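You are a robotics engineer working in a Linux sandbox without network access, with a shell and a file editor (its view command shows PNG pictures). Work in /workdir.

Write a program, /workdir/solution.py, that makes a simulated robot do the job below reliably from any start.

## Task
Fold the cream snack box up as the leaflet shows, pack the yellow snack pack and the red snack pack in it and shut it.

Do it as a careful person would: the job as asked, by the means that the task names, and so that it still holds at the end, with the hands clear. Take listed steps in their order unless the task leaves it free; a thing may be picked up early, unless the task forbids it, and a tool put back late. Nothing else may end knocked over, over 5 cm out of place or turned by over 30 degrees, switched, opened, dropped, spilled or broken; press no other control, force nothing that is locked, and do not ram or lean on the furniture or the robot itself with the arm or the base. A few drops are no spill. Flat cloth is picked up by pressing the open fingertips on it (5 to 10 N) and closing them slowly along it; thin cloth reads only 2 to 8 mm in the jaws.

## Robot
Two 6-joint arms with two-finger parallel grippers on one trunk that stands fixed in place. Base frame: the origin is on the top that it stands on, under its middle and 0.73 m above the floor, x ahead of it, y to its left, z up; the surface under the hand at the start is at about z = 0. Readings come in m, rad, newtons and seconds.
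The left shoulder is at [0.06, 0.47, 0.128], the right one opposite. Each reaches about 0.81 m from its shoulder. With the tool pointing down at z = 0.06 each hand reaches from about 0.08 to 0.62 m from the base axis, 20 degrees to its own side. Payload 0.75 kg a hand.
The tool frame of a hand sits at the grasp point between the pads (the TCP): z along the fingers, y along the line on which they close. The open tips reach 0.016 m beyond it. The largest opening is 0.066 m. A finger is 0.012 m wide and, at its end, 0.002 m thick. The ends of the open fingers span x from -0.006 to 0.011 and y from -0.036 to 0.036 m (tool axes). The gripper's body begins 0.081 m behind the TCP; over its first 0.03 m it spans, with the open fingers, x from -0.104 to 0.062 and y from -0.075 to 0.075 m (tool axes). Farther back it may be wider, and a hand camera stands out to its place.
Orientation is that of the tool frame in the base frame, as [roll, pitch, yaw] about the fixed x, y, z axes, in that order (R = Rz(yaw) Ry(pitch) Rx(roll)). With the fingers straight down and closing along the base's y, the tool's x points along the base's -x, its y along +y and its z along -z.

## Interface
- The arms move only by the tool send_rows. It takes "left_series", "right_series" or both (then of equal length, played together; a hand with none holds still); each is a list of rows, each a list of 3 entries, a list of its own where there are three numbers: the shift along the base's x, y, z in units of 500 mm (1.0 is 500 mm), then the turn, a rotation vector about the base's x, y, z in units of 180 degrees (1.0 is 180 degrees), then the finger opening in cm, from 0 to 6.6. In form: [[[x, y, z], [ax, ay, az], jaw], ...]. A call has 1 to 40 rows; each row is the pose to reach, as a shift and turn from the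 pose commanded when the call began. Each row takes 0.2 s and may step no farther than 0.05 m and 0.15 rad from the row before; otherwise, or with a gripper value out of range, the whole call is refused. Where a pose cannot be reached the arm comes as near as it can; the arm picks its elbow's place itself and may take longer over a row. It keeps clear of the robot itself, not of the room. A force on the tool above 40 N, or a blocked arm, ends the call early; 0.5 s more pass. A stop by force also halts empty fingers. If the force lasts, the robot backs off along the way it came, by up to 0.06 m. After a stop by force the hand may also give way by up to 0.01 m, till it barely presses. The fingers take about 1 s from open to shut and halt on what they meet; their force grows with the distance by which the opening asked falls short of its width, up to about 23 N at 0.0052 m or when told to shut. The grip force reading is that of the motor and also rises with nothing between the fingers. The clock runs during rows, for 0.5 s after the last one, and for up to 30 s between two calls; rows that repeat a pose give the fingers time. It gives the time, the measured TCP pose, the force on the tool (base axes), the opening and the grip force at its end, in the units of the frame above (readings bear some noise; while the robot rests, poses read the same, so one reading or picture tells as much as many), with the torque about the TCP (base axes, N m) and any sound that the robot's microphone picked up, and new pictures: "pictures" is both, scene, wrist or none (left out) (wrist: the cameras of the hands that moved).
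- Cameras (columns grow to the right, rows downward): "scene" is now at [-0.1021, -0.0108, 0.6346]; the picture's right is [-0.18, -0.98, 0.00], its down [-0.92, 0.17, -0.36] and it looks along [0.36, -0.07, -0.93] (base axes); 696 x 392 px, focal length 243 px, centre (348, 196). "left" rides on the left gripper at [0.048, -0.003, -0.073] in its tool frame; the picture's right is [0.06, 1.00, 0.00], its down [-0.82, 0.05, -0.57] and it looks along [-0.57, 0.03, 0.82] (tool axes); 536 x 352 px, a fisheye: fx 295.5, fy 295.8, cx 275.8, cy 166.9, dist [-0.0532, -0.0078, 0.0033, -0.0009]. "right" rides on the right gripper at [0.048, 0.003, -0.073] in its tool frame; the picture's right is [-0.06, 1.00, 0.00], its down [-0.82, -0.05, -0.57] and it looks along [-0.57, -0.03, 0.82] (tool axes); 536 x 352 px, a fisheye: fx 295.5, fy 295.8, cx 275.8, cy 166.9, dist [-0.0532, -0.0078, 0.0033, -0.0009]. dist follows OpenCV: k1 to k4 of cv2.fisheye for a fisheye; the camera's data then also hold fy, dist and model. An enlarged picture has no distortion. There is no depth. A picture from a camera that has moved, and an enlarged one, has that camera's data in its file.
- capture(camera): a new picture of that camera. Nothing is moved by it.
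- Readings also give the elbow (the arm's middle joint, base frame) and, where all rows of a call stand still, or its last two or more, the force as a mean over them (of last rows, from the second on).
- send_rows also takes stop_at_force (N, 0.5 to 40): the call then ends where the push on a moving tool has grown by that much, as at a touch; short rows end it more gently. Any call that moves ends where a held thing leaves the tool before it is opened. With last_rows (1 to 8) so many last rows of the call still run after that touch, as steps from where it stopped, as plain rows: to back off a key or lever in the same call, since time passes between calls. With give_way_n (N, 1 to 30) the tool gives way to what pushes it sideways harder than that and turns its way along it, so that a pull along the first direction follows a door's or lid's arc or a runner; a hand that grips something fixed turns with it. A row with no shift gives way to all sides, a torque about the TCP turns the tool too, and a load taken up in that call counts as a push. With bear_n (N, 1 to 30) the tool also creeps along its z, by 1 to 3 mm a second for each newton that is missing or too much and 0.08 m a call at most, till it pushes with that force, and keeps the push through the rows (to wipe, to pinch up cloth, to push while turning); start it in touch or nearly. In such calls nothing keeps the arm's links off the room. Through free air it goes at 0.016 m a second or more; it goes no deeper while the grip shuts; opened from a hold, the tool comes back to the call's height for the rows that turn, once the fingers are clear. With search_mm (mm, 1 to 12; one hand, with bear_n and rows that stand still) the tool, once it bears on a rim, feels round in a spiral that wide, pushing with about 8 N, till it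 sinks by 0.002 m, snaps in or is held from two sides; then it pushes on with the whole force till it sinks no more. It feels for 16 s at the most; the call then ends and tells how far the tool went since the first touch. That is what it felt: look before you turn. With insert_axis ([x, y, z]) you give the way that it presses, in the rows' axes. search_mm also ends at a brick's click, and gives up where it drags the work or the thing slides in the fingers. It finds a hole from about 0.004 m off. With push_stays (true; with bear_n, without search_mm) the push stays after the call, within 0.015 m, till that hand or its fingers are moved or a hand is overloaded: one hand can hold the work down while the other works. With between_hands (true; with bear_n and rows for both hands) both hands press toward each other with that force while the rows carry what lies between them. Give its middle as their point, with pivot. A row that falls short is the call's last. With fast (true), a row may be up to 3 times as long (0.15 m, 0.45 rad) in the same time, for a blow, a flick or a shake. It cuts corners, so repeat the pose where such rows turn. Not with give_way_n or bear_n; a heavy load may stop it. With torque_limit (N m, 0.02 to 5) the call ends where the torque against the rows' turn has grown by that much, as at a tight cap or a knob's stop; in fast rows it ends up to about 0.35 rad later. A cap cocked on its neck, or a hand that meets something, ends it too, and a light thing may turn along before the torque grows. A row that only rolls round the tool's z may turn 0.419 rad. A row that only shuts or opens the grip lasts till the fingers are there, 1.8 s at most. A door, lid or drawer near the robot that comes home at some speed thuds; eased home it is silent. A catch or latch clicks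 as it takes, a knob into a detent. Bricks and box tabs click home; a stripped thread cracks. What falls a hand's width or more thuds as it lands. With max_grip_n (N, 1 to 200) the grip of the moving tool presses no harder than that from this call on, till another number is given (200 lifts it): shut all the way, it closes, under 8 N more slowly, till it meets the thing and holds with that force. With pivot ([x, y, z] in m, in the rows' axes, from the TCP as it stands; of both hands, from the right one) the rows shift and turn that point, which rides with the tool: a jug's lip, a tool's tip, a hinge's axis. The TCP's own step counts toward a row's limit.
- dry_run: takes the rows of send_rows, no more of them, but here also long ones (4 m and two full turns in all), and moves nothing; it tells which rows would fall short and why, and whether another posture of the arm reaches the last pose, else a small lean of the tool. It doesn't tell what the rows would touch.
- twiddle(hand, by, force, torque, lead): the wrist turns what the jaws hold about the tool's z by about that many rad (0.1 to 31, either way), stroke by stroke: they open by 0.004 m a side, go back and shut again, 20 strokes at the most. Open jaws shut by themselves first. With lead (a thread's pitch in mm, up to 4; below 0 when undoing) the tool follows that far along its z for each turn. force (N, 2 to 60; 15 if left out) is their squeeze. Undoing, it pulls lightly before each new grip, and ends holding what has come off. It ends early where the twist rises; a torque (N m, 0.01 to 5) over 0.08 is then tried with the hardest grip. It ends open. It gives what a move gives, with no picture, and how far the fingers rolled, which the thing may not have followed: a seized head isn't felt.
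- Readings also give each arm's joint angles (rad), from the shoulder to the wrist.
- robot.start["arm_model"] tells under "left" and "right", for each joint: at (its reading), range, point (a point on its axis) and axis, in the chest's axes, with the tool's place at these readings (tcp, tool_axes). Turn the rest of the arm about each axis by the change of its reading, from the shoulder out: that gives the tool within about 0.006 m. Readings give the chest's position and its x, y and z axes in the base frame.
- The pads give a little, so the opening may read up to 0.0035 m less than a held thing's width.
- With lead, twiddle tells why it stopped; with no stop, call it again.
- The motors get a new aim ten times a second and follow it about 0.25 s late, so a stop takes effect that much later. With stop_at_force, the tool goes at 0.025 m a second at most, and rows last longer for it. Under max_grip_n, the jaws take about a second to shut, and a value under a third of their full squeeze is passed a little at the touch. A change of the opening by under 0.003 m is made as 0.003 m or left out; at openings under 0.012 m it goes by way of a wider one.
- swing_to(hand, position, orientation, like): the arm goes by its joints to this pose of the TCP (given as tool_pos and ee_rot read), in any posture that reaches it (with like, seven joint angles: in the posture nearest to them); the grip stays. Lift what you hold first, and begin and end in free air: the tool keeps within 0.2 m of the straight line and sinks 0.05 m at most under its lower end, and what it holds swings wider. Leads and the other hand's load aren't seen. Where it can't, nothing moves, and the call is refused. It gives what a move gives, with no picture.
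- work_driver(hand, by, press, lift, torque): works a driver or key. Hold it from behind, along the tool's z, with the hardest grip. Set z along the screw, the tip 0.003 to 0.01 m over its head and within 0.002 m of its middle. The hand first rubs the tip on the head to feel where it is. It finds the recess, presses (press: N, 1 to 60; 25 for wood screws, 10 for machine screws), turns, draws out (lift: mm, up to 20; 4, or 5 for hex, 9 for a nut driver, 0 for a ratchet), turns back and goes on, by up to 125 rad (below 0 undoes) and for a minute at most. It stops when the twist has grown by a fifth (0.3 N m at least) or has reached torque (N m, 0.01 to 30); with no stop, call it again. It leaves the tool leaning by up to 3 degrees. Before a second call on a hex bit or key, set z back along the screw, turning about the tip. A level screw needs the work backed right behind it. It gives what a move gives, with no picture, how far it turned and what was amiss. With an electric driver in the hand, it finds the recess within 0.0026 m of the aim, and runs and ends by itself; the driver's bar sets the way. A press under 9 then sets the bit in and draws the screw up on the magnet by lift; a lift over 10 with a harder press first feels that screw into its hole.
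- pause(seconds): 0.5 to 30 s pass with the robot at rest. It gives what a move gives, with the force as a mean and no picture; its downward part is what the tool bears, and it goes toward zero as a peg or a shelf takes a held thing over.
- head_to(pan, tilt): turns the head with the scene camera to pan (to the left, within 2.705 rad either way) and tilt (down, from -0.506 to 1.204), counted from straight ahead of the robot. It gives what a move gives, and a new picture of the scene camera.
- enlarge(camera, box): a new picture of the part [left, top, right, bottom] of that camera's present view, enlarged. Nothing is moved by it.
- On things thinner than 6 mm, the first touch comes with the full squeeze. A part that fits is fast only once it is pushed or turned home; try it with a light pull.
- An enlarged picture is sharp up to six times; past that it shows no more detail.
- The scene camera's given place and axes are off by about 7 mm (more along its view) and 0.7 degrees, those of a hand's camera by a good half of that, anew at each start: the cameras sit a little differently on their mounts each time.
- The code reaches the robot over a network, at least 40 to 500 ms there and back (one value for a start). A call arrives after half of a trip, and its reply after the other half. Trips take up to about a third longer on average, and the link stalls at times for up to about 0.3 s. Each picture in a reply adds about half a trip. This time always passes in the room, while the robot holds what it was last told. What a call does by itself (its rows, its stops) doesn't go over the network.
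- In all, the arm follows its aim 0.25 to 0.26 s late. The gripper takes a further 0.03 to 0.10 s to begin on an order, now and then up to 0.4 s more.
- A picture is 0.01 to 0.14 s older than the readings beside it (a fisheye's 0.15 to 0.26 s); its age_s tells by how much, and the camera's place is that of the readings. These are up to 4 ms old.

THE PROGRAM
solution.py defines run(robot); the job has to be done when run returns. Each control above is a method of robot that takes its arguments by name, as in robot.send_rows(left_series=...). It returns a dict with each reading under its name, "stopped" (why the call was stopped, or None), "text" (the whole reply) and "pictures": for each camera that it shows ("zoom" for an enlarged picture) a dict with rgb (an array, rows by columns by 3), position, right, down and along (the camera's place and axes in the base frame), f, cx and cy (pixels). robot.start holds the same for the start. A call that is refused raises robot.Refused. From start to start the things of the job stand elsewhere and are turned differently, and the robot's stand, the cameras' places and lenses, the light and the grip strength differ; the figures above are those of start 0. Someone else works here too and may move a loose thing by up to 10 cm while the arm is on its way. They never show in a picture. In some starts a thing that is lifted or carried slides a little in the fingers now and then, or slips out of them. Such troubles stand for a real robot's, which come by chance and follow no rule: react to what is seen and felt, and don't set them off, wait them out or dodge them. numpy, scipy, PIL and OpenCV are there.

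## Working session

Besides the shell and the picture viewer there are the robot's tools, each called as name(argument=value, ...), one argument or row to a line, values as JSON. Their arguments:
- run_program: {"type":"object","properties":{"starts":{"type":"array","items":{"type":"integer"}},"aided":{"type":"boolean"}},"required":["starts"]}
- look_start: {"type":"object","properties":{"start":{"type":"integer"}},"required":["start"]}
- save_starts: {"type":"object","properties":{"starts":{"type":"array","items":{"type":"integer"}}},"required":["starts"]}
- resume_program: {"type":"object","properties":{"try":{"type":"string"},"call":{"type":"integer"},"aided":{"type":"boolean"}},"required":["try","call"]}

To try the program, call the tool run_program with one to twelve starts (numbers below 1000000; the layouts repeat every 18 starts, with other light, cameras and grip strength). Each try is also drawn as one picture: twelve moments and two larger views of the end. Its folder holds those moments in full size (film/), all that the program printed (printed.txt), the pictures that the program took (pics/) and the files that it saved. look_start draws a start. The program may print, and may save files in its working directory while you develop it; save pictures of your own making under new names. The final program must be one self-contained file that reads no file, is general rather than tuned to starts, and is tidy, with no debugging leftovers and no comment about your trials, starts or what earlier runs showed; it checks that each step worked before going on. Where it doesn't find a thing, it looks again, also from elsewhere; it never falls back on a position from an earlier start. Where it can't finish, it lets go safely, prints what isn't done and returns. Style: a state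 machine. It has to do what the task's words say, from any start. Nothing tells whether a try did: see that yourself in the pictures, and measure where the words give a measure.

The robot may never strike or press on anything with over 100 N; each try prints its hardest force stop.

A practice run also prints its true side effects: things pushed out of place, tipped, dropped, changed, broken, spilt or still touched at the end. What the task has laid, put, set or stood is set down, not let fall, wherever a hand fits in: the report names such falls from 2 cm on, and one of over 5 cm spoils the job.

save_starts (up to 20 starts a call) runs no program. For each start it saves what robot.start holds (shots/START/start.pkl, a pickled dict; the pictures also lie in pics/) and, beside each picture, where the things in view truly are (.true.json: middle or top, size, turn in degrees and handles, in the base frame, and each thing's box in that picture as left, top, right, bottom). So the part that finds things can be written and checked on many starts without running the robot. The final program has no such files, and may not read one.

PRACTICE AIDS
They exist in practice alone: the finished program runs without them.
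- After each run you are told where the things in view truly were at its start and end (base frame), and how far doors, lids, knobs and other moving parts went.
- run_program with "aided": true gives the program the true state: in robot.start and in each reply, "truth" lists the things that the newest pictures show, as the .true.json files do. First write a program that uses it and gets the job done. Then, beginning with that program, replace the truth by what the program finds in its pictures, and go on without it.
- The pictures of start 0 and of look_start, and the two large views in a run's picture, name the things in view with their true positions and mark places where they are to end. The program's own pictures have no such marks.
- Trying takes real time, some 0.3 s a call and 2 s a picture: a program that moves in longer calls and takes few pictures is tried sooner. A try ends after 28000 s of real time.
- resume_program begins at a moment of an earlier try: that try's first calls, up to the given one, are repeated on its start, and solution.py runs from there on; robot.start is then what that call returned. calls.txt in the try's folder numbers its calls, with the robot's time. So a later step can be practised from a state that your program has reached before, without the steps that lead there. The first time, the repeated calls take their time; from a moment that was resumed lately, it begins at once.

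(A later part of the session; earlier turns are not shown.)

```bash
cd /workdir; cat src/a_geom.py src/b_rig.py src/c_plan.py
```

```text
"""Fold the cream snack box, pack the two snack packs in it and shut it.

One hand holds the box down while the other bends each crease past its place, so that it
springs back to it. The head camera tells where the box is and how far each panel stands.
Lengths are in metres and angles in degrees, but for joints and poses (radians).
"""
import collections
import contextlib
import copy
import functools
import itertools
import re

import cv2
import numpy as np
from scipy.optimize import least_squares
from scipy.spatial.transform import Rotation

MM = 0.001
X, Y, Z = np.eye(3)


class Retry(Exception):
    """A step went otherwise than planned: let go, look again and start it anew."""


class GiveUp(Exception):
    """The job cannot be finished."""


# ---------------------------------------------------------------- geometry

def unit(v):
    v = np.asarray(v, float)
    return v / np.linalg.norm(v, axis=-1, keepdims=True)


def turn(axis, degrees):
    return Rotation.from_rotvec(unit(axis) * np.radians(degrees)).as_matrix()


def about(i, angle):
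    """Rotation matrices about base axis i for an array of angles (rad)."""
    angle = np.asarray(angle, float)
    R = np.zeros(angle.shape + (3, 3))
    j, k = (i + 1) % 3, (i + 2) % 3
    R[..., i, i] = 1
    R[..., j, j] = R[..., k, k] = np.cos(angle)
    R[..., k, j] = np.sin(angle)
    R[..., j, k] = -np.sin(angle)
    return R


def frame(z, y):
    z = unit(z)
    y = unit(y - z * (y @ z))
    return np.column_stack([np.cross(y, z), y, z])


def rotvec(R):
    return Rotation.from_matrix(R).as_rotvec()


def matrix(v):
    return Rotation.from_rotvec(v).as_matrix()


def apply(R, v):
    return np.einsum('...ij,...j->...i', R, v)


def polygon(corners, spacing, closed=True):
    """Points along the sides of a polygon, and the tangents there."""
    corners = np.array(corners, float)
    sides = [(a, b, int(np.linalg.norm(b - a) / spacing)) for a, b in zip(corners, np.roll(corners, -1, 0))][:None if closed else -1]
    return (np.vstack([a + (b - a) * (np.arange(n)[:, None] + .5) / n for a, b, n in sides]),
            np.vstack([np.tile(unit(b - a), (n, 1)) for a, b, n in sides]))


def wrap(angle):
    return (angle + np.pi) % (2 * np.pi) - np.pi


# ---------------------------------------------------------------- the box
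# Card coordinates (mm) of the flat blank: x across, y towards the lid, z = 0 on the table.
# Each panel: parent, a point of its crease, its outward direction, its outline.

def half(points):
    return points + [(-x, y) for x, y in points[::-1]]


PANELS = {
    'floor': (None, (0, 0), (0, 1), half([(94, -86.6), (94, 86.6)])),
    'front wall': ('floor', (0, -86.6), (0, -1), half([(94, -86.6), (95.4, -91.6), (95.4, -137.6)])),
    'wall top': ('front wall', (0, -137.6), (0, -1), half([(91.1, -137.6), (91.1, -144.4)])),
    'inner wall': ('wall top', (0, -144.4), (0, -1), half(
        [(91.1, -144.4), (88.2, -191.8), (70.5, -191.8), (68.5, -194.8), (35.5, -194.8), (33.5, -191.8)])),
    'back wall': ('floor', (0, 86.6), (0, 1), half([(94, 86.6), (94, 137.6)])),
    'lid': ('back wall', (0, 137.6), (0, 1), half([(89.5, 137.6), (89.5, 300.8)])),
    'lid flap': ('lid', (0, 300.8), (0, 1), half([(84.5, 300.8), (73, 343.3)])),
}
SIDES = {'left': -1, 'right': 1}
for _name, _s in SIDES.items():
    PANELS[f'{_name} side'] = ('floor', (94 * _s, 0), (_s, 0),
                               [(94 * _s, -83.3), (145 * _s, -83.3), (145 * _s, 83.3), (94 * _s, 83.3)])
    for _end, _e in (('front', -1), ('back', 1)):
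        PANELS[f'{_name} {_end} ear'] = (f'{_name} side', (120 * _s, 83.3 * _e), (0, _e), [
            (x * _s, y * _e) for x, y in ((97, 83.3), (97, 141.7), (133, 141.7), (143, 122), (143, 83.3))])
    PANELS[f'{_name} lid wing'] = ('lid', (89.5 * _s, 219), (_s, 0), [(x * _s, y) for x, y in (
        (89.5, 144), (98, 145.5), (106, 150.5), (115, 159.5), (124, 173), (132.4, 191), (132.4, 278), (89.5, 294))])
SLOTS = [[(x * _s, y) for x, y in ((33.5, -81.5), (33.5, -76.8), (70.1, -76.8), (70.1, -81.5))] for _s in SIDES.values()]
FRAME, FRAME_LINE = half([(80.8, 145), (80.8, 292)]), 1.7 * MM  # printed on the lid's outer face
CREASES = list(PANELS)[1:]
FRONT = ['front wall', 'wall top', 'inner wall']
LID = ['back wall', 'lid', 'lid flap']
CARD = 3 * MM
LATCHED = dict(zip(FRONT, (89.5, 80., 99.3))) | {f'{side} {part}': 90. for side in SIDES for part in ('side', 'front ear')}
CLOSED = {'back wall': 88.5, 'lid flap': 88.} | {f'{side} {part}': 89. for side in SIDES for part in ('lid wing', 'back ear')}
RIM_SPACING = 6


def family(name):
    return [name] + [n for child in PANELS if PANELS[child][0] == name for n in family(child)]


class Panel:
    """A panel in space. Its axes: along the crease, away from it, and out of its inner face."""

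    def __init__(self, name, R, t):
        _, point, outward, outline = PANELS[name]
        point, outward = np.r_[point, 1.5] * MM, np.r_[outward, 0.]
        axes = np.column_stack([np.cross(outward, Z), outward, Z])
        self.origin, self.axes = R @ point + t, R @ axes
        self.along, self.out, self.inner = self.axes.T
        self.outline = (np.array(outline) * MM - point[:2]) @ axes[:2, :2]
        self.low, self.high = self.outline.min(0), self.outline.max(0)

    def at(self, along, out, inner=0.):
        return self.origin + self.axes @ [along, out, inner]


class Box:
    """The box's place on the table and the angle of each crease; arrays stand for many boxes at once."""

    def __init__(self, x, y, yaw, angles=None):
        self.centre, self.yaw, self.R = np.stack([x, y, 0 * x], -1), yaw, about(2, yaw)
        self.angles = {name: 0. for name in CREASES} | (angles or {})
        self._moves = {'floor': (self.R, self.centre)}

    @staticmethod
    def of(state):
        return Box(*state.T[:3], dict(zip(CREASES, state.T[3:])))

    def state(self):
        return np.r_[self.centre[:2], self.yaw, [self.angles[name] for name in CREASES]]

    def bent(self, angles):
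        return Box(*self.centre[:2], self.yaw, self.angles | angles)

    def placed(self, x, y, yaw):
        return Box(x, y, yaw, self.angles)

    def tipped(self, wall, angle):
        """The box with its tray tipped up about this wall's crease, while the wall stays as it lies."""
        box = self.bent({wall: self.angles[wall] + angle})
        (R, t), (Q, s) = self.move(wall), box.move(wall)
        box._moves = {'floor': (R @ Q.T @ self.R, t + R @ Q.T @ (self.centre - s))}
        return box

    def toward(self, goal, t):
        """The box a part of the way to the goal's place."""
        return self.placed(*(self.centre + (goal.centre - self.centre) * t)[:2], self.yaw + wrap(goal.yaw - self.yaw) * t)

    def at(self, x, y, z=0.):
        """The point with these coordinates (mm) over the floor."""
        return self.centre + self.R @ [x, y, z] * MM

    def bend(self, names):
        return sum(self.angles[name] for name in names)

    def move(self, name):
        """Rotation and shift that take the panel from the flat blank to its place."""
        if name not in self._moves:
            parent, point, outward, _ = PANELS[name]
            R, t = self.move(parent)
            point = np.r_[point, 1.5] * MM
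            Q = about(0, np.radians(self.angles[name]) * outward[1]) if outward[1] \
                else about(1, -np.radians(self.angles[name]) * outward[0])
            self._moves[name] = R @ Q, t + apply(R, point - Q @ point)
        return self._moves[name]

    def moves(self):
        rotations, shifts = zip(*map(self.move, PANELS))
        return np.stack(rotations, -3), np.stack(shifts, -2)

    def __getitem__(self, name):
        return Panel(name, *self.move(name))

    def solids(self, names=PANELS):
        panels = [self[name] for name in names]
        return [(p.at(*(p.low + p.high) / 2), p.axes, np.r_[p.high - p.low, CARD] / 2) for p in panels]

    def corners(self, names=PANELS):
        panels = [self[name] for name in names]
        return np.vstack([p.origin + p.outline @ p.axes[:, :2].T for p in panels])

    def rim(self):
        """Points along all edges of the card, the ways out of the card there, and its inner normals."""
        R, t = self.moves()
        R, t = R[..., RIM_PANEL, :, :], t[..., RIM_PANEL, :]
        return apply(R, RIM_AT) + t, apply(R, RIM_OUT), R[..., 2]


def latched(box):
    """Whether the inner wall's tabs are in their slots, which holds the front and the sides fast."""
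    return box.angles['front wall'] > 82 and box.bend(FRONT) > 262


def closed(box):
    """Whether the lid is so far down that the wings and the flap are inside."""
    return box.bend(LID[:2]) > 165


def held_angles(box):
    """The angles that the box's own build keeps as they are."""
    return (LATCHED if latched(box) else {}) | (CLOSED if closed(box) else {})


def rim_points():
    """Rows of panel index, kind of edge, point and outward direction, round each panel, the floor's slots and the printed frame."""
    for i, (name, (parent, point, outward, outline)) in enumerate(PANELS.items()):
        children = [(at, out) for above, at, out, _ in PANELS.values() if above == name]
        for corners in np.array([outline] if parent else SLOTS, float):
            sense = np.sign(cv2.contourArea(np.float32(corners), True)) * (1 if parent else -1)
            for a, b in zip(corners, np.roll(corners, -1, 0)):
                middle, out = (a + b) / 2, unit([b[1] - a[1], a[0] - b[0], 0]) * sense
                if all(abs((middle - at) @ way) > .1 for at, way in children):
                    crease = abs((middle - point) @ outward) < .1
                    n = int(np.linalg.norm(b - a) / RIM_SPACING + .3) // (1 + crease)
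                    yield from ((i, 'crease' if crease else 'cut', np.r_[a + (b - a) * (k + .5) / n, 1.5] * MM, out) for k in range(n))
    for at, tangent in zip(*polygon([(x, y, 1.5) for x, y in FRAME], 1.5 * RIM_SPACING)):
        yield list(PANELS).index('lid'), 'print', at * MM, np.cross(tangent, Z)


RIM_PANEL, RIM_KIND, RIM_AT, RIM_OUT = map(np.array, zip(*rim_points()))
RIM_CUT, RIM_CREASE, RIM_PRINT = (RIM_KIND == kind for kind in ('cut', 'crease', 'print'))


# ---------------------------------------------------------------- arm kinematics
# The pose of a hand is that of the point between its fingertips.

SHOULDER = {'left': np.array([.06, .47, .128]), 'right': np.array([.06, -.47, .128])}
UPPER_ARM, FOREARM, HAND, TIP = np.array([.05955, 0, .3]), .3, .216, .016
JOINT_STIFFNESS = np.array([110, 265, 227, 75, 120, 30.])


def links(side, q):
    """Elbow, wrist, fingertip point and tool axes for joint angles q (..., 6)."""
    R = about(2, q[..., 0]) @ about(1, q[..., 1])
    elbow = SHOULDER[side] + R @ UPPER_ARM
    R = R @ about(1, q[..., 2])
    wrist = elbow + R[..., 2] * FOREARM
    R = R @ about(2, q[..., 3]) @ about(1, q[..., 4]) @ about(2, q[..., 5])
    return elbow, wrist, wrist + R[..., 2] * HAND, R


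def solve(side, p, R):
    """Joint angles, elbow up, for these poses; out of reach, the arm comes out straight."""
    w = p - R[..., 2] * HAND - SHOULDER[side]
    length, bend = np.linalg.norm(UPPER_ARM), np.arctan2(UPPER_ARM[0], UPPER_ARM[2])
    e = np.arccos(np.clip(((w * w).sum(-1) - length ** 2 - FOREARM ** 2) / (2 * length * FOREARM), -1, 1))
    waist = np.arctan2(w[..., 1], w[..., 0])
    shoulder = (np.arctan2(np.hypot(w[..., 0], w[..., 1]), w[..., 2]) - bend
                - np.arctan2(FOREARM * np.sin(e), length + FOREARM * np.cos(e)))
    c, s, pitch = np.cos(waist)[..., None], np.sin(waist)[..., None], (shoulder + e + bend)[..., None]
    ahead, side = c * R[..., 0, :] + s * R[..., 1, :], c * R[..., 1, :] - s * R[..., 0, :]
    under, along = np.cos(pitch) * ahead - np.sin(pitch) * R[..., 2, :], np.sin(pitch) * ahead + np.cos(pitch) * R[..., 2, :]
    return np.stack([waist, shoulder, e + bend, np.arctan2(side[..., 2], under[..., 2]),
                     np.arccos(np.clip(along[..., 2], -1, 1)), np.arctan2(along[..., 1], -along[..., 0])], -1)


def spring(side, q, force):
    """By how much the joints give when the fingertips push with this force."""
    elbow, wrist, tip, R = links(side, q)
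    pitch, roll = about(2, q[..., 0])[..., 1], unit(wrist - elbow)
    joints = ((Z, SHOULDER[side]), (pitch, SHOULDER[side]), (pitch, elbow), (roll, wrist),
              (apply(R, about(2, -q[..., 5])[..., 1]), wrist), (R[..., 2], wrist))
    return np.stack([(axis * np.cross(tip - at, force)).sum(-1) for axis, at in joints], -1) / JOINT_STIFFNESS


# ---------------------------------------------------------------- moving the arms

OPEN, HOVER = .066, .07


class Way:
    """A pose of a hand, its opening, and the force that it is to push with there."""

    def __init__(self, p=None, R=None, width=None, force=None):
        self.p, self.R, self.width, self.force = p, R, width, force

    def raised(self, height=HOVER):
        return Way(self.p + Z * height, self.R, self.width)


class Arm:
    """One arm, driven in true coordinates: offsets, sag, friction and spring are fed forward."""

    def __init__(self, rig, side):
        self.rig, self.side = rig, side
        self.offset, self.shift, self.mount = np.zeros(6), np.zeros(3), np.zeros(6)
        self.width, self.tried = self.opening(), []
        self.forget()
        self.halted()

    def reading(self):
        r = self.rig.reply
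        R = Rotation.from_euler('xyz', r[self.side + '_ee_rot']).as_matrix()
        return np.array(r[self.side + '_tool_pos']), R

    def joints(self):
        p, R = self.reading()
        return solve(self.side, p + R[:, 2] * TIP, R)

    def pose_at(self, q):
        *_, p, R = links(self.side, q + self.offset)
        return p + self.shift, R

    def joints_for(self, p, R):
        return solve(self.side, p - self.shift, R) - self.offset

    def pose(self):
        return self.pose_at(self.joints())

    def opening(self):
        return self.rig.reply[self.side + '_grip_width']

    def felt(self):
        return np.array(self.rig.reply[self.side + '_ft_force'])

    def droop(self, q):
        """By how much the joints sag under the arm's weight, and by how much friction holds them back."""
        elbow, wrist, tip, _ = links(self.side, q)
        elbow, wrist, tip = (np.array([elbow, wrist, tip]) - SHOULDER[self.side]) @ [np.cos(q[0]), np.sin(q[0]), 0]
        return np.radians([[0, 2.55 * wrist, .25 + 1.15 * (tip - elbow), 0, 1.2 * (tip - wrist), 0],
                           [.2, max(.2, 1.55 * wrist - .05), .46, .19, .17, .32]])

    def aim(self, q):
        *_, p, R = links(self.side, q)
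        return p - R[:, 2] * TIP, R

    def halted(self):
        """After a stop the robot aims at the pose that it then measured; unless it bears on something, the arm has sagged since."""
        q = self.joints()
        sag, friction = self.droop(q)
        sunk = np.sign(sag) * np.maximum(np.abs(sag) - friction, 0) * (self.force[2] > -5)
        self.sent, self.unsure = self.aim(q - sunk), True
< truncated lines 358-406 >


class Rig:
    """The robot: both arms and the latest readings."""

    def __init__(self, robot):
        self.robot, self.reply, self.clicks = robot, robot.start, 0
        self.left, self.right = self.arms = Arm(self, 'left'), Arm(self, 'right')

    def other(self, arm):
        return self.right if arm is self.left else self.left

    def call(self, name, **arguments):
        try:
            reply = getattr(self.robot, name)(**arguments)
        except self.robot.Refused as refusal:
            raise Retry(f'the robot refused: {refusal}') from refusal
        if 'left_tool_pos' in reply:
            self.reply = reply
        self.clicks += 'click' in reply['text']
        return reply

    def move(self, ways, step=.02, carrying=False, **options):
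        """Play ways of one arm or both; with step None, row for row as they are given.

        Card that leaves the fingers halts both arms; unless `carrying`, they then go on from there.
        """
        planned = {arm: arm.rows(ways[arm], step) if arm in ways else [(*arm.sent, arm.width)] for arm in self.arms}
        goals = [{arm: path[min(i, len(path) - 1)] for arm, path in planned.items()}
                 for i in range(max(map(len, planned.values())))]
        for _ in range(len(goals) + 20):
            rows = self.short_steps(goals)
            batch, goals = rows[:20], rows[20:]
            reply = self.call('send_rows', **options, **{arm.side + '_series': [
                [((p - arm.sent[0]) / .5).tolist(), (rotvec(R @ arm.sent[1].T) / np.pi).tolist(),
                 float(np.clip(width * 100, 0, 6.6))] for p, R, width in (row[arm] for row in batch)] for arm in self.arms})
            stop, short = reply['stopped'] or '', [arm for arm in ways if f'{arm.side} hand out of reach' in reply['text']]
            for arm in self.arms:
                arm.sent = batch[-1][arm][:2]
                if stop or arm in short:
                    arm.halted()
            if 'left the tool' in stop and not (carrying or short):
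                row = re.search(r'row (\d+)', stop)
                goals = batch[min(int(row[1]) if row else 0, len(batch) - 1):] + goals
            elif stop or short:
                break
            elif not goals:
                return reply
        for arm in self.arms:
            arm.forget()
        raise Retry(stop or 'a pose was out of reach')

    @staticmethod
    def short_steps(goals):
        rows, last = [], {arm: arm.sent for arm in goals[0]}
        for goal in goals:
            change = {arm: (p - last[arm][0], rotvec(R @ last[arm][1].T)) for arm, (p, R, _) in goal.items()}
            n = int(max(max(np.linalg.norm(s) / .048, np.linalg.norm(r) / .145) for s, r in change.values())) + 1
            rows += [{arm: (last[arm][0] + shift * t, matrix(rotation * t) @ last[arm][1], goal[arm][2])
                      for arm, (shift, rotation) in change.items()} for t in np.arange(1, n + 1) / n]
            last = goal
        return rows


# ---------------------------------------------------------------- keeping clear
# Arms are rows of spheres; everything else is a solid: (centre, axes, half sizes).

FINGER = np.array([(5, 15, 9), (9, 32, 14), (14, 52, 19), (16, 75, 22)]) * MM
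BODY = np.array([(0, y, -104, 22) for y in (-56, -28, 0, 28, 56)] + [
    (46, 0, -92, 22), (35, 0, -122, 20), (-82, 0, -138, 30), (-45, 0, -130, 25),
    (0, 0, -135, 36), (0, 0, -172, 36), (0, 0, -210, 38)]) * MM
FOREARM_AT, UPPER_AT = np.linspace(.13, 1, 7)[:, None], np.array([[.5], [.75]])
RADII = np.r_[np.repeat(FINGER[:, 2], 2), BODY[:, 3], [.035] * len(FOREARM_AT), [.05] * len(UPPER_AT)]
ENDS, FINGERS, WHOLE_HAND = 6, 2 * len(FINGER), 2 * len(FINGER) + len(BODY)

POSTS = [(0, 0, .053, .06)] + [(x, y, .102, .025) for x, y, _ in SHOULDER.values()]  # x, y, radius, top
GUARDED = POSTS[:1] + [(x, y, .112, .125) for x, y, _ in SHOULDER.values()]  # what the robot itself keeps its arms out of
ROBOT = [(Z * .1, np.eye(3), np.array([.03, .03, .1])), (np.array([-.075, 0, .28]), turn(Y, -22.5), np.array([.02, .02, .2]))] + [
    (np.array([x + ahead, y, z]), np.eye(3), np.array(size)) for x, y, _ in SHOULDER.values()
    for ahead, z, size in ((0, .06, (.062, .062, .1)), (-.14, .02, (.07, .055, .06)))]


def hand_spheres(p, R, width):
    local = np.vstack([[(0, s * (width / 2 + y), -d) for y, d, _ in FINGER for s in (1, -1)], BODY[:, :3]])
    return p[..., None, :] + local @ np.swapaxes(R, -1, -2)


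def spheres(side, q, width):
    elbow, wrist, tip, R = links(side, q)
    elbow, wrist = elbow[..., None, :], wrist[..., None, :]
    return np.concatenate([hand_spheres(tip, R, width), wrist + (elbow - wrist) * FOREARM_AT,
                           SHOULDER[side] + (elbow - SHOULDER[side]) * UPPER_AT], -2)


def outside(*excess):
    """The distance from a body, given by how much its size is exceeded along each axis; below zero inside."""
    return np.sqrt(sum(np.maximum(d, 0) ** 2 for d in excess)) + np.minimum(np.maximum.reduce(excess), 0)


def distance(points, solids):
    """From each point to the nearest solid."""
    flat, nearest = points.reshape(-1, 3).T, np.full(points.shape[:-1], 1.).ravel()
    for centre, axes, size in solids:
        nearest = np.minimum(nearest, outside(*np.abs(axes.T @ flat - (centre @ axes)[:, None]) - size[:, None]))
    return nearest.reshape(points.shape[:-1])


def from_robot(points, posts=POSTS):
    x, y, z = np.moveaxis(points, -1, 0)
    return np.minimum.reduce([distance(points, ROBOT)] + [outside(np.hypot(x - a, y - b) - radius, z - top) for a, b, radius, top in posts])


def room(points, solids, skip=0):
    """The least gap between the spheres of an arm, but for the first few, and the solids."""
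    return (distance(points[..., skip:, :], solids) - RADII[skip:points.shape[-2]]).min(-1)


def headroom(points):
    """The least gap between an arm and the table, but for the ends of the fingers."""
    return (points[..., ENDS:, 2] - RADII[ENDS:points.shape[-2]]).min(-1) + 3 * MM


def own_room(points):
    """The least gap between an arm and the robot's own body."""
    return (from_robot(points[..., :-len(UPPER_AT), :], GUARDED) - RADII[:-len(UPPER_AT)]).min(-1)


def between(a, b):
    """The least gap between two arms or hands."""
    squares = (a * a).sum(-1)[..., None] + (b * b).sum(-1)[..., None, :] - 2 * a @ np.swapaxes(b, -1, -2)
    radii = RADII[:a.shape[-2]].astype(a.dtype)
    return (np.sqrt(np.abs(squares)) - (radii[:, None] + radii)).min((-1, -2))


def crossings(path, sheets):
    """How often an arm passes through these thin solids, given its spheres along a path."""
    count = 0
    for centre, axes, size in sheets:
        local = (path - centre) @ axes
        a, b = local[:-1], local[1:]
        hit = a + (b - a) * a[..., 2:] / (a[..., 2:] - b[..., 2:] + 1e-12)
        count += ((a[..., 2] * b[..., 2] < 0) & (np.abs(hit[..., :2]) < size[:2] + RADII[:, None] / 2).all(-1)).any(-1).sum(0)
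    return count


def strain(q):
    """How awkward a posture is: 0 at ease, 1 and more near a limit or with the arm straight."""
    waist, shoulder, elbow, twist, wrist, roll = np.moveaxis(q, -1, 0)
    return np.maximum.reduce([0 * waist, (np.abs(waist) - 2.7) / .25, (shoulder - .95) / .2,
                              (.85 - elbow) / .4, (.35 - elbow) / .02, (elbow - 2.5) / .4, (np.abs(twist) - 1.3) / .9,
                              (.6 - wrist) / .35, (wrist - 1.9) / .22, (np.abs(roll) - 2.2) / .65])


def crowding(gap, ample=.025):
    """The cost of a gap: nothing where it is ample, 1 at a fifth of that, and steeply more below."""
    return (np.maximum(ample - gap, 0) / (.8 * ample)) ** 3


# ---------------------------------------------------------------- who does what, and where

def leaning():
    """Orientations of a hand that is used as a plain poker, and their costs."""
    ways = np.array([(tilt, azimuth, roll) for tilt in (0, 18, 34, 48) for azimuth in (range(0, 360, 30) if tilt else [0])
                     for roll in range(0, 360, 60)])
    return np.array([turn(turn(Z, azimuth) @ X, tilt) @ turn(Z, roll) @ frame(-Z, Y) for tilt, azimuth, roll in ways]), .15 * (ways[:, 0] / 45) ** 2


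POKERS = leaning()


def astride(outward, leans=(0,), best=0, tilts=(-44, -32, -18, 0, 18, 32, 44), weight=.2):
    """Orientations with the jaws across a crease, tilted along it and leaning outward from it, and their costs."""
    ways, crease = np.array(list(itertools.product((1, -1), tilts, leans))), np.cross(outward, Z)
    tools = [turn(crease, -lean) @ turn(outward, tilt) @ frame(-Z, outward * flip) for flip, tilt, lean in ways]
    return np.array(tools), weight * (ways[:, 1] / 45) ** 2 + .01 * np.abs(ways[:, 2] - best)


Key = collections.namedtuple('Key', 'p box turn force', defaults=[np.eye(3), np.zeros(3)])
Part = collections.namedtuple('Part', 'arm label R q')
GIVE = np.array([1.4, 1.4, .4]) * MM  # roughly how far a hand gives for each newton


class Role:
    """The ways in which a hand could do its part of a step, and what they cost wherever the box stands.

    A stroke is (label, keys, orientations, their costs). A key is a point that the hand passes, the box as it
    then is, by what the hand has turned and how it pushes. The fingers may touch the `touched` panels and `handled` things.
    A helper `meets` the leading hand at pairs of keys; if none are given, it stays at its first key.
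    """

    def __init__(self, strokes, width, touched, handled=(), meets=None, hover=HOVER):
        self.width, self.touched, self.handled, self.meets, self.gaps = width, touched, handled, meets, {}
        self.labels, self.boxes = [stroke[0] for stroke in strokes], [key.box for key in strokes[0][1]]
        self.stroke = np.concatenate([np.full(len(stroke[2]), i) for i, stroke in enumerate(strokes)])
        self.plain = np.concatenate([stroke[2] for stroke in strokes])
        paths = [keys + [Key(keys[0].p + hover * Z, None, keys[0].turn)] for _, keys, _, _ in strokes]
        self.points, turns, self.forces = (np.array([[getattr(key, field) for key in path] for path in paths]).swapaxes(0, 1)[:, self.stroke]
                                           for field in ('p', 'turn', 'force'))
        self.tools = turns @ self.plain
        self.hands = np.float32(hand_spheres(self.points, self.tools, width))
        self.solids = [(box.solids([name for name in PANELS if name not in touched]), box.solids(touched))
                       for box in self.boxes + self.boxes[:1]]
        gap = np.min([np.minimum(room(hand, rest) + 3 * MM, room(hand, handles, FINGERS))
                      for hand, (rest, handles) in zip(self.hands, self.solids)], 0)
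        self.cost = np.concatenate([stroke[3] for stroke in strokes]) + crowding(gap, .015) + crowding(headroom(self.hands).min(0), .018)
        self.cost -= self.cost.min()
        self.ways = np.flatnonzero(self.cost < 3)

    def postures(self, arm, ways, R, t):
        """The joint angles at the keys, and the cost so far, were the box turned and shifted like this."""
        q = solve(arm.side, self.points[:, ways] @ R.T + t - arm.shift, R @ self.tools[:, ways])
        again = sum(.6 * np.exp(-((q[0] - tried) ** 2).sum(-1) / .1) for tried in arm.tried)
        wraps = (np.abs(np.diff(q[:-1], axis=0)) > np.pi).any((0, 2))
        return q, self.cost[ways] + 2 * strain(q).max(0) ** 3 + again + 20 * wraps

    def price(self, arm, ways, R, t, world):
        """The whole cost of each of these ways, and the arm's spheres as they are commanded at the keys."""
        q, cost = self.postures(arm, ways, R, t)
        at = spheres(arm.side, q, self.width) + arm.shift
        aimed = spheres(arm.side, q - arm.offset + spring(arm.side, q, self.forces[:, ways] @ R.T), self.width)
        gaps = [room((points - t) @ R, rest + handles, WHOLE_HAND) for points, (rest, handles) in zip(at, self.solids)]
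        give = np.linalg.norm(aimed - at, axis=-1)[..., 0].max(0)  # an arm that trails its aim too far is taken to be blocked
        return cost + crowding(np.min([*gaps, *room(at, world.but(*self.handled)), *own_room(aimed)], 0)) + crowding(.085 - give, .03), aimed

    def aims(self, key, ways):
        return self.hands[key, ways] + np.float32(self.forces[key, ways] * GIVE)[..., None, :]

    def part(self, arm, way, R, t):
        return Part(arm, self.labels[self.stroke[way]], self.plain[way], self.postures(arm, [way], R, t)[0][0, 0])

    def meetings(self, lead):
        return self.meets or [(key, 0) for key in range(len(lead.points))]

    def clash(self, lead, way):
        """What each of this helper's ways costs beside one way of the leading hand."""
        if way not in self.gaps:
            self.gaps[way] = np.min([between(self.aims(k, self.ways), lead.aims(i, way)) for i, k in self.meetings(lead)], 0)
        return crowding(self.gaps[way], .035)


def cast(world, roles, R=np.eye(3), t=np.zeros(3), bound=np.inf, jointly=lambda lead, helper: 0.):
    """Give the leading role to one arm and the helpers' to the other; returns the cost and their parts."""
    (lead, *helpers), best = roles, (bound, None)
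    for arm in world.rig.arms:
        other = world.rig.other(arm)
        ways = cheapest(lead, lead.ways, lead.postures(arm, lead.ways, R, t)[1], 120, best[0])
        if not len(ways):
            continue
        costs, at = lead.price(arm, ways, R, t, world)
        rough = [helper.postures(other, helper.ways, R, t)[1] for helper in helpers if costs.min() < best[0]]
        for i in cheapest(lead, ways, costs, 18, best[0], True):
            cost, parts = costs[i], [lead.part(arm, ways[i], R, t)]
            for helper, estimate in zip(helpers, rough):
                if cost >= best[0]:
                    break
                extra = np.array([jointly(parts[0].label, label) for label in helper.labels])[helper.stroke]
                picks = cheapest(helper, helper.ways, estimate + helper.clash(lead, ways[i]) + extra[helper.ways], 45, best[0] - cost)
                if not len(picks):
                    cost = np.inf
                    break
                more, there = helper.price(other, picks, R, t, world)
                more += extra[picks] + crowding(np.min([between(there[k], at[j, i]) for j, k in helper.meetings(lead)], 0), .035)
                cost, parts = cost + more.min(), parts + [helper.part(other, picks[np.argmin(more)], R, t)]
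            if cost < best[0]:
                best = cost, parts
    return best


def cheapest(role, ways, costs, count, bound, indices=False):
    """About so many of these ways, cheapest first, with a fair share for each stroke."""
    order = np.argsort(costs)
    order = order[costs[order] < bound]
    strokes = role.stroke[ways[order]]
    rank = (np.cumsum(strokes[:, None] == np.arange(len(role.labels)), 0))[np.arange(len(order)), strokes]
    order = order[np.sort(np.argsort(rank, kind='stable')[:count])]
    return order if indices else ways[order]
```

```bash
cd /workdir; sed -n 66,122p src/b_rig.py; cat src/d_see.py
```

```text
        q = self.joints()
        sag, friction = self.droop(q)
        sunk = np.sign(sag) * np.maximum(np.abs(sag) - friction, 0) * (self.force[2] > -5)
        self.sent, self.unsure = self.aim(q - sunk), True

    def forget(self):
        self.p, self.R = self.pose()
        self.force, self.bias, self.heading = np.zeros(3), np.zeros(6), np.zeros(6)

    def swing(self, q):
        """Let the robot take the arm to these joint angles by its own way; after that its aim is known again."""
        p, R = self.command(q, np.zeros(3))
        self.rig.call('swing_to', hand=self.side, position=p.tolist(), like=np.insert(q, 2, 0).tolist(),
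                      orientation=Rotation.from_matrix(R).as_euler('xyz').tolist())
        (self.p, self.R), self.sent, self.unsure = self.pose_at(q), (p, R), False

    def command(self, q, force):
        sag, friction = self.droop(q)
        return self.aim(q - sag + friction * self.heading + spring(self.side, q, force) + self.bias)

    def rows(self, ways, step):
        rows, last = [], self.joints_for(self.p, self.R)
        for way in ways:
            p, R, width, force = (old if new is None else new for old, new in zip(
                (self.p, self.R, self.width, self.force), (way.p, way.R, way.width, way.force)))
            rotation = rotvec(R @ self.R.T)
            n = 1 if step is None else int(max(np.linalg.norm(p - self.p) / step, np.linalg.norm(rotation) / .1,
                                               np.linalg.norm(force - self.force) / 8) - 1e-6) + 1
            for t in np.arange(1, n + 1) / n:
                q = self.joints_for(self.p + (p - self.p) * t, matrix(rotation * t) @ self.R)
                self.heading = np.clip(self.heading + (q - last) / np.radians(.15), -1, 1)
                rows.append((*self.command(q, self.force + (force - self.force) * t),
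                             self.width + (width - self.width) * t if width else 0.))
                last = q
            self.p, self.R, self.width, self.force = p, R, width, force
        return rows

    def move(self, ways, **options):
        return self.rig.move({self: ways}, **options)

    def go(self, p=None, R=None, width=None, force=None, **options):
        return self.move([Way(p, R, width, force)], **options)

    def settle(self, tolerance=1.5 * MM, tries=3):
        """Take out what the joints still lack of the commanded pose."""
        for _ in range(tries):
            if np.linalg.norm(self.pose()[0] - self.p) < tolerance:
                break
            error = self.joints_for(self.p, self.R) - self.joints()
            off = np.abs(error) > np.radians(.08)
            self.bias = np.clip(self.bias + .7 * error * off, -.05, .05)
            self.heading = np.where(off, np.sign(error), self.heading)
            self.go()


class Rig:
    """The robot: both arms and the latest readings."""


# ---------------------------------------------------------------- pictures
# Pixels and directions in a picture are complex numbers: column + 1j * row.

DIRECTIONS = 12


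class View:
    """A picture, the camera that took it, and the edges in it."""

    def __init__(self, picture, p=None, R=None):
        self.picture, self.rgb = picture, np.ascontiguousarray(picture['rgb'])
        self.p, self.R = self.given(picture) if p is None else (p, R)
        self.free = np.ones(self.rgb.shape[:2], np.uint8)
        self.bare, self.shadows, self.fields = np.zeros(self.free.shape, np.float32), 0, {}

    def slopes(self):
        """For each direction of a normal, the squared slopes across a short stretch of edge, along it, and broadly across it."""
        light, steps, slopes = np.log(self.rgb + np.float32(25)), np.arange(-5., 6), []
        broad = cv2.GaussianBlur(light, (0, 0), 2.5)
        broad = np.gradient(broad, axis=1), np.gradient(broad, axis=0)
        for angle in np.arange(DIRECTIONS) * np.pi / DIRECTIONS:
            u = (steps + 1j * steps[:, None]) * np.exp(-1j * angle)
            bell = np.exp(-(u.real / .85) ** 2 / 2 - (u.imag / 2.2) ** 2 / 2)
            images = [cv2.filter2D(light, -1, np.float32(bell * v / (bell * v * v).sum())) for v in (u.real, u.imag)]
            images.append(cv2.addWeighted(broad[0], np.cos(angle), broad[1], np.sin(angle), 0))
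            slopes.append([cv2.transform(image * image, np.ones((1, 3))) for image in images])
        return np.swapaxes(slopes, 0, 1)

    def learn_card(self, box):
        """Mark what is clearly bluer than the card is here, and so cannot be card; from now on, pass over the soft edges of shadows."""
        self.shadows = 1
        light = np.log(cv2.GaussianBlur(self.rgb, (0, 0), 1) + np.float32(8))
        warmth, u = light[..., 0] - light[..., 2], self.project(np.array([box.at(x, y, 3) for x in range(-80, 81, 16) for y in range(-72, 73, 16)]))
        card = np.quantile(self.read(warmth, u), .35)
        self.bare = np.clip((card - .16 - cv2.dilate(warmth, np.ones((3, 3)))) / .08, 0, 1) * self.free

    @staticmethod
    def given(picture):
        axes = np.column_stack([picture[axis] for axis in ('right', 'down', 'along')])
        return np.array(picture['position'], float), matrix(rotvec(axes))

    def pose(self, mount):
        """The camera's pose once it is shifted and turned a little in its own axes."""
        return self.p + mount[..., :3] @ self.R.T, self.R @ matrix(mount[..., 3:])

    def project(self, points, mount=None):
        p, R = (self.p, self.R) if mount is None else self.pose(mount)
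        d, lens = (points - p[..., None, :]) @ R, self.picture
        u = d[..., 0] + 1j * d[..., 1]
        if lens.get('model') == 'fisheye':
            angle = np.minimum(np.arctan2(np.abs(u), d[..., 2]), 1.5)
            u = u / (np.abs(u) + 1e-12) * angle * np.polyval([*lens['dist'][::-1], 1], angle ** 2)
        else:
            u = u / np.maximum(d[..., 2], 1e-3)
        return u.real * lens['f'] + lens['cx'] - .5 + 1j * (u.imag * lens.get('fy', lens['f']) + lens['cy'] - .5)

    def pixel(self, point):
        """How long a pixel is at that point."""
        return np.linalg.norm(point - self.p) / self.picture['f']

    def normals(self, points, tangents):
        return 1j * np.exp(1j * np.angle(self.project(points + tangents * 1e-4) - self.project(points)))

    @staticmethod
    def read(image, u):
        flat = u.ravel()
        flat = np.r_[flat, np.zeros(-len(flat) % 1024)].reshape(-1, 1024)
        values = cv2.remap(image, np.float32(flat.real), np.float32(flat.imag), cv2.INTER_LINEAR)
        return values.reshape(flat.size, *image.shape[2:])[:u.size].reshape(u.shape + image.shape[2:])

    def edges(self, u, normals, blur=0., faint=.035):
        """How clearly an edge with this normal runs through each pixel: 1 at most, below 0 if it runs across."""
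        if (blur, faint) not in self.fields:
            across, along, broad = self.slopes
            fields = (np.maximum(across - broad * self.shadows, 0) - along) / (across + along + faint ** 2) * self.free
            fields = [cv2.GaussianBlur(field, (0, 0), blur) * (1 + .5 * blur * blur) ** .5 for field in fields] if blur else fields
            self.fields[blur, faint] = np.minimum(np.pad(fields, ((0, 0), (2, 2), (0, 0))), 1).reshape(-1, self.free.shape[1])
        rows, k = len(self.free), np.round(np.angle(normals) / np.pi * DIRECTIONS) % DIRECTIONS
        return self.read(self.fields[blur, faint], u.real + 1j * (np.clip(u.imag, -1, rows) + 2 + k * (rows + 4)))

    def hide(self, points):
        """Mark what the convex body round these points covers."""
        u = self.project(points[(points - self.p) @ self.R[:, 2] > .03])
        if len(u):
            cv2.fillConvexPoly(self.free, cv2.convexHull(np.int32(np.column_stack([u.real, u.imag]))), 0)

    def top(self, centre, reach, step):
        """The level plane through the centre as seen from above, rows along x; and its points."""
        steps = np.arange(-reach, reach, step)
        points = centre + steps[:, None, None] * X + steps[:, None] * Y
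        return self.read(self.rgb, self.project(points)), points


# ---------------------------------------------------------------- the box in a picture

PLACE_SPREAD = np.array([.01, .01, .05])
RANGES = {name: range(-50 if 'ear' in name else -24 if 'wing' in name else -4, {'front wall': 70, 'lid flap': 100}.get(name, 116), 2)
          for name in CREASES}
# What is scanned, in this order, if one of these panels is in doubt.
SCANS = ([({name: RANGES[name]}, [name]) for name in CREASES if name.endswith('side')]
         + [({'front wall': range(0, 70, 5), 'inner wall': range(-6, 100, 6)}, FRONT),
            ({'back wall': range(0, 94, 4), 'lid': range(-3, 99, 3)}, family('back wall'))]
         + [({name: RANGES[name]}, [name]) for name in CREASES if not name.endswith('side')])
FLAT_LOW, FLAT_HIGH = (np.array([pick(outline, 0) for *_, outline in PANELS.values()])[:, None] * MM for pick in (np.min, np.max))


class Outline:
    """The card's edges as a view would show them: where the face ends, and how wide the cut face or line is beside it."""

    def __init__(self, view, box):
        points, out, inner = box.rim()
        self.side = np.sign(((view.p - points) * inner).sum(-1))[..., None]
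        self.points, self.tangents = self.face(box), np.cross(inner, out)
        self.at, self.normals = view.project(self.points), view.normals(self.points, self.tangents)
        band = view.project(np.where(RIM_PRINT[:, None], self.points - out * FRAME_LINE, points - inner * self.side * CARD / 2)) - self.at
        self.band = self.normals * (band / self.normals).real * (RIM_PRINT | RIM_CUT & (((view.p - points) * out).sum(-1) > 0))
        R, t = box.moves()
        start, eye = ((p - t[..., None, :]) @ R - Z * CARD / 2 for p in (self.points[..., None, :, :], view.p))
        part = start[..., 2:] / (start[..., 2:] - eye[..., 2:] + 1e-12)
        hit = (start + (eye - start) * part)[..., :2]
        hidden = (((hit > FLAT_LOW) & (hit < FLAT_HIGH)).all(-1) & (part[..., 0] > .002) & (part[..., 0] < 1)).any(-2)
        bends = np.stack([box.yaw * 0] + [np.abs(box.angles[name]) for name in CREASES], -1)[..., RIM_PANEL]
        self.shown = ~hidden & (RIM_CUT | RIM_CREASE & (bends > 35) | RIM_PRINT & (self.side[..., 0] < 0))
        weight = np.float32(self.shown * view.read(view.free, self.at))
        self.weight = weight / np.maximum(self.crowd(weight, RIM_SPACING * MM / view.pixel(points.reshape(-1, 3).mean(0))), 1)
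        self.astray = view.read(view.bare, view.project(points - out * 3 * MM))

    def crowd(self, weight, spacing):
        """How many edges run through each point's place in the picture; together they count as one."""
        at = np.complex64(self.at)
        apart = (at[..., None, :] - at[..., None]) * np.complex64(self.normals.conj()[..., None])
        near = np.maximum(1 - np.abs(apart.real) / 3.5, 0) * np.maximum(1 - np.abs(apart.imag) / np.float32(2 * spacing), 0)
        return (near @ weight[..., None])[..., 0] / 2

    def face(self, box):
        points, out, inner = box.rim()
        return points + (inner * self.side - out * (self.side > 0) * RIM_CREASE[:, None]) * CARD / 2

    def clarity(self, view, blur=0.):
        return (view.edges(self.at, self.normals, blur) + view.edges(self.at + self.band, self.normals, blur)) / 2

    def score(self, view, blur=0.):
        """Edges that show count for this outline; those that fail to, and card where there is none, against it."""
        return (self.weight * (self.clarity(view, blur) - .22) - self.astray).sum(-1)

    def share(self, view, names=PANELS):
        """What part of these panels' edges shows where it should, and of how many points."""
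        weight = self.weight * np.isin(RIM_PANEL, [list(PANELS).index(name) for name in names])
        return weight @ (self.clarity(view) > .3) / max(weight.sum(), 1), weight.sum()

    def offsets(self, view, reach):
        """How far along its normal each point's edge was found, and how clearly."""
        steps = np.arange(-reach - 1, reach + 1.1, .5)
        u, normals = self.at[:, None] + self.normals[:, None] * steps, self.normals[:, None]
        profile = sum(np.sqrt(np.maximum(view.edges(v, normals, faint=.15), 0)) for v in (u, u + self.band[:, None])) / 2
        before, here, after = profile[:, :-2], profile[:, 1:-1], profile[:, 2:]
        peaks = (here > before) * (here >= after) * np.minimum(here, .45) * (1 - .5 * (steps[1:-1] / (reach + 1)) ** 2)
        pick = np.arange(len(u)), np.argmax(peaks + .1 * here * (peaks > 0), 1)
        a, b, c = before[pick], here[pick], after[pick]
        return steps[1:-1][pick[1]] + .25 * np.clip((a - c) / (a - 2 * b + c - 1e-9), -1, 1), np.clip(peaks[pick] / .15 - .7, 0, 1)


def refine(view, box, spread, reaches, expected=None):
    """Fit the box's state and then the camera's mount, as far as they have a spread, to the edges.

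    The view is moved by the fit. Returns the box and the information matrix of what was fitted.
    """
    free = np.flatnonzero(spread)
    spread, moved = spread[free], np.zeros(6)
    prior = np.r_[(expected or box).state(), moved][free]
    for reach in reaches:
        outline, state = Outline(view, box), np.r_[box.state(), np.zeros(6)]
        offsets, clear = outline.offsets(view, reach)
        trials = state + np.eye(len(state))[free] * 1e-5
        u = view.project(outline.face(Box.of(trials[:, :-6])), trials[:, -6:])
        J = ((u - outline.at) / outline.normals).real.T / 1e-5
        step, off = np.zeros(len(free)), np.r_[box.state(), moved][free] - prior
        for scale in np.geomspace(reach * .7, max(.5, reach * .12), 6):
            weights = outline.weight * clear / (1 + ((J @ step - offsets) / scale) ** 2) ** 2 / (2 * scale) ** 2
            pull = 1 / (spread ** 2 + (off + step) ** 2 / 4)
            information = J.T @ (J * weights[:, None]) + np.diag(pull)
            step = np.linalg.solve(information, J.T @ (weights * offsets) - pull * off)
        state[free] += step
        box, moved = Box.of(state[:-6]), moved + state[-6:]
        view.p, view.R = view.pose(state[-6:])
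    return box, information


def places(xs, ys, yaws):
    return np.stack(np.meshgrid(xs, ys, yaws), -1).reshape(-1, 3)


def around(place, step, n, arm):
    """A grid of places round one, in steps that move a point at that distance from it alike."""
    steps = np.arange(-n, n + 1) * step
    return place + places(steps, steps, steps / arm)


def search(view, points, tangents, candidates, step, keep):
    """The places, best first and with their scores, at which these edges of a rigid thing show; hidden ones count a little."""
    def scores(trials, blur):
        R = np.swapaxes(about(2, trials[:, 2]), 1, 2)
        at = points @ R + (trials * [1, 1, 0])[:, None]
        u = view.project(at)
        return (view.edges(u, view.normals(at, tangents @ R), round(blur / pixel, 1)) + .35 * (1 - view.read(view.free, u))).mean(1)

    pixel, arm = view.pixel(candidates.mean(0) * [1, 1, 0]), np.linalg.norm(points[:, :2], axis=1).mean()
    coarse, found = np.concatenate([scores(part, step * .6) for part in np.array_split(candidates, len(candidates) // 2000 + 1)]), []
    for _ in range(keep):
        place = candidates[np.argmax(coarse)]
        coarse[np.linalg.norm((candidates - place) * [1, 1, arm], axis=1) < 2.5 * step] = -1
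        for fine in step / 2, step / 4, step / 8:
            trials = around(place, fine, 2, arm)
            values = scores(trials, max(fine * .6, pixel / 2))
            place = trials[np.argmax(values)]
        found.append((values.max(), place))
    return sorted(found, key=lambda pair: -pair[0])


def search_box(view, box, candidates, step, keep=8):
    """The box in the best of these places, its creases as they are."""
    outline = Outline(view, box)
    pick = np.flatnonzero(outline.shown & (RIM_PRINT | (outline.points[:, 2] < .07)))
    pick = pick[::len(pick) // 110 + 1]
    found = search(view, (outline.points[pick] - box.centre) @ box.R, outline.tangents[pick] @ box.R, candidates, step, keep)
    return max((box.placed(*place) for _, place in found), key=lambda box: Outline(view, box).score(view, 1.))


def surprise(box, guess, loose):
    """How unlikely it is that the creases are so far from the guess; loose ones and the lid's hinges give readily."""
    return sum((2.5 if name in (*loose, *LID[:2]) else 6) * (np.hypot(1, (box.angles[name] - guess.angles[name]) / 20) - 1) for name in CREASES)


def scan(view, box, ranges, guess, loose):
    """The box with the angles, out of all these, that fit best; card doesn't go through the table."""
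    grid = np.array(list(itertools.product(*ranges.values())), float)
    states = np.tile(box.state(), (len(grid) + 1, 1))
    states[1:, [3 + CREASES.index(name) for name in ranges]] = grid
    scores = -surprise(Box.of(states), guess, loose)
    for part in np.array_split(np.arange(len(states)), len(states) // 12 + 1):
        outline = Outline(view, Box.of(states[part]))
        scores[part] += outline.score(view, 1.2 * len(ranges)) - 20 * (outline.points[..., 2].min(1) < -5 * MM)
    return Box.of(states[np.argmax(scores)])


def fit_box(view, guess, loose, held=None):
    """The box as the view shows it, and how well it fits. Loose creases, and panels that don't show as guessed, are searched for."""
    held = held or held_angles(guess)
    guess = guess.bent({name: 0. for name in CREASES if abs(guess.angles[name]) < 3} | held)
    box = search_box(view, guess, around(guess.state()[:3], 5 * MM, 4, .15), 5 * MM, 2)
    spread = [0. if name in held else 8. if name in loose else 2. if guess.angles[name] else .5 for name in CREASES]
    spread = np.r_[PLACE_SPREAD, spread, np.zeros(6)]
    box, _ = refine(view, box, spread, (6, 4, 3))
    for _ in range(3):
        before = box
        for ranges, panels in SCANS:
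            outline = Outline(view, box)
            unclear = any(share < .55 and points > 4 for share, points in (outline.share(view, [name]) for name in panels))
            if (unclear or set(ranges) & set(loose)) and not set(ranges) & set(held):
                box = scan(view, box, ranges, guess, loose)
        box, _ = refine(view, box, spread, (4, 3, 2))
        if np.abs(box.state() - before.state()).max() < 1.5:
            break
    return box, Outline(view, box).score(view) - surprise(box, guess, loose)
```

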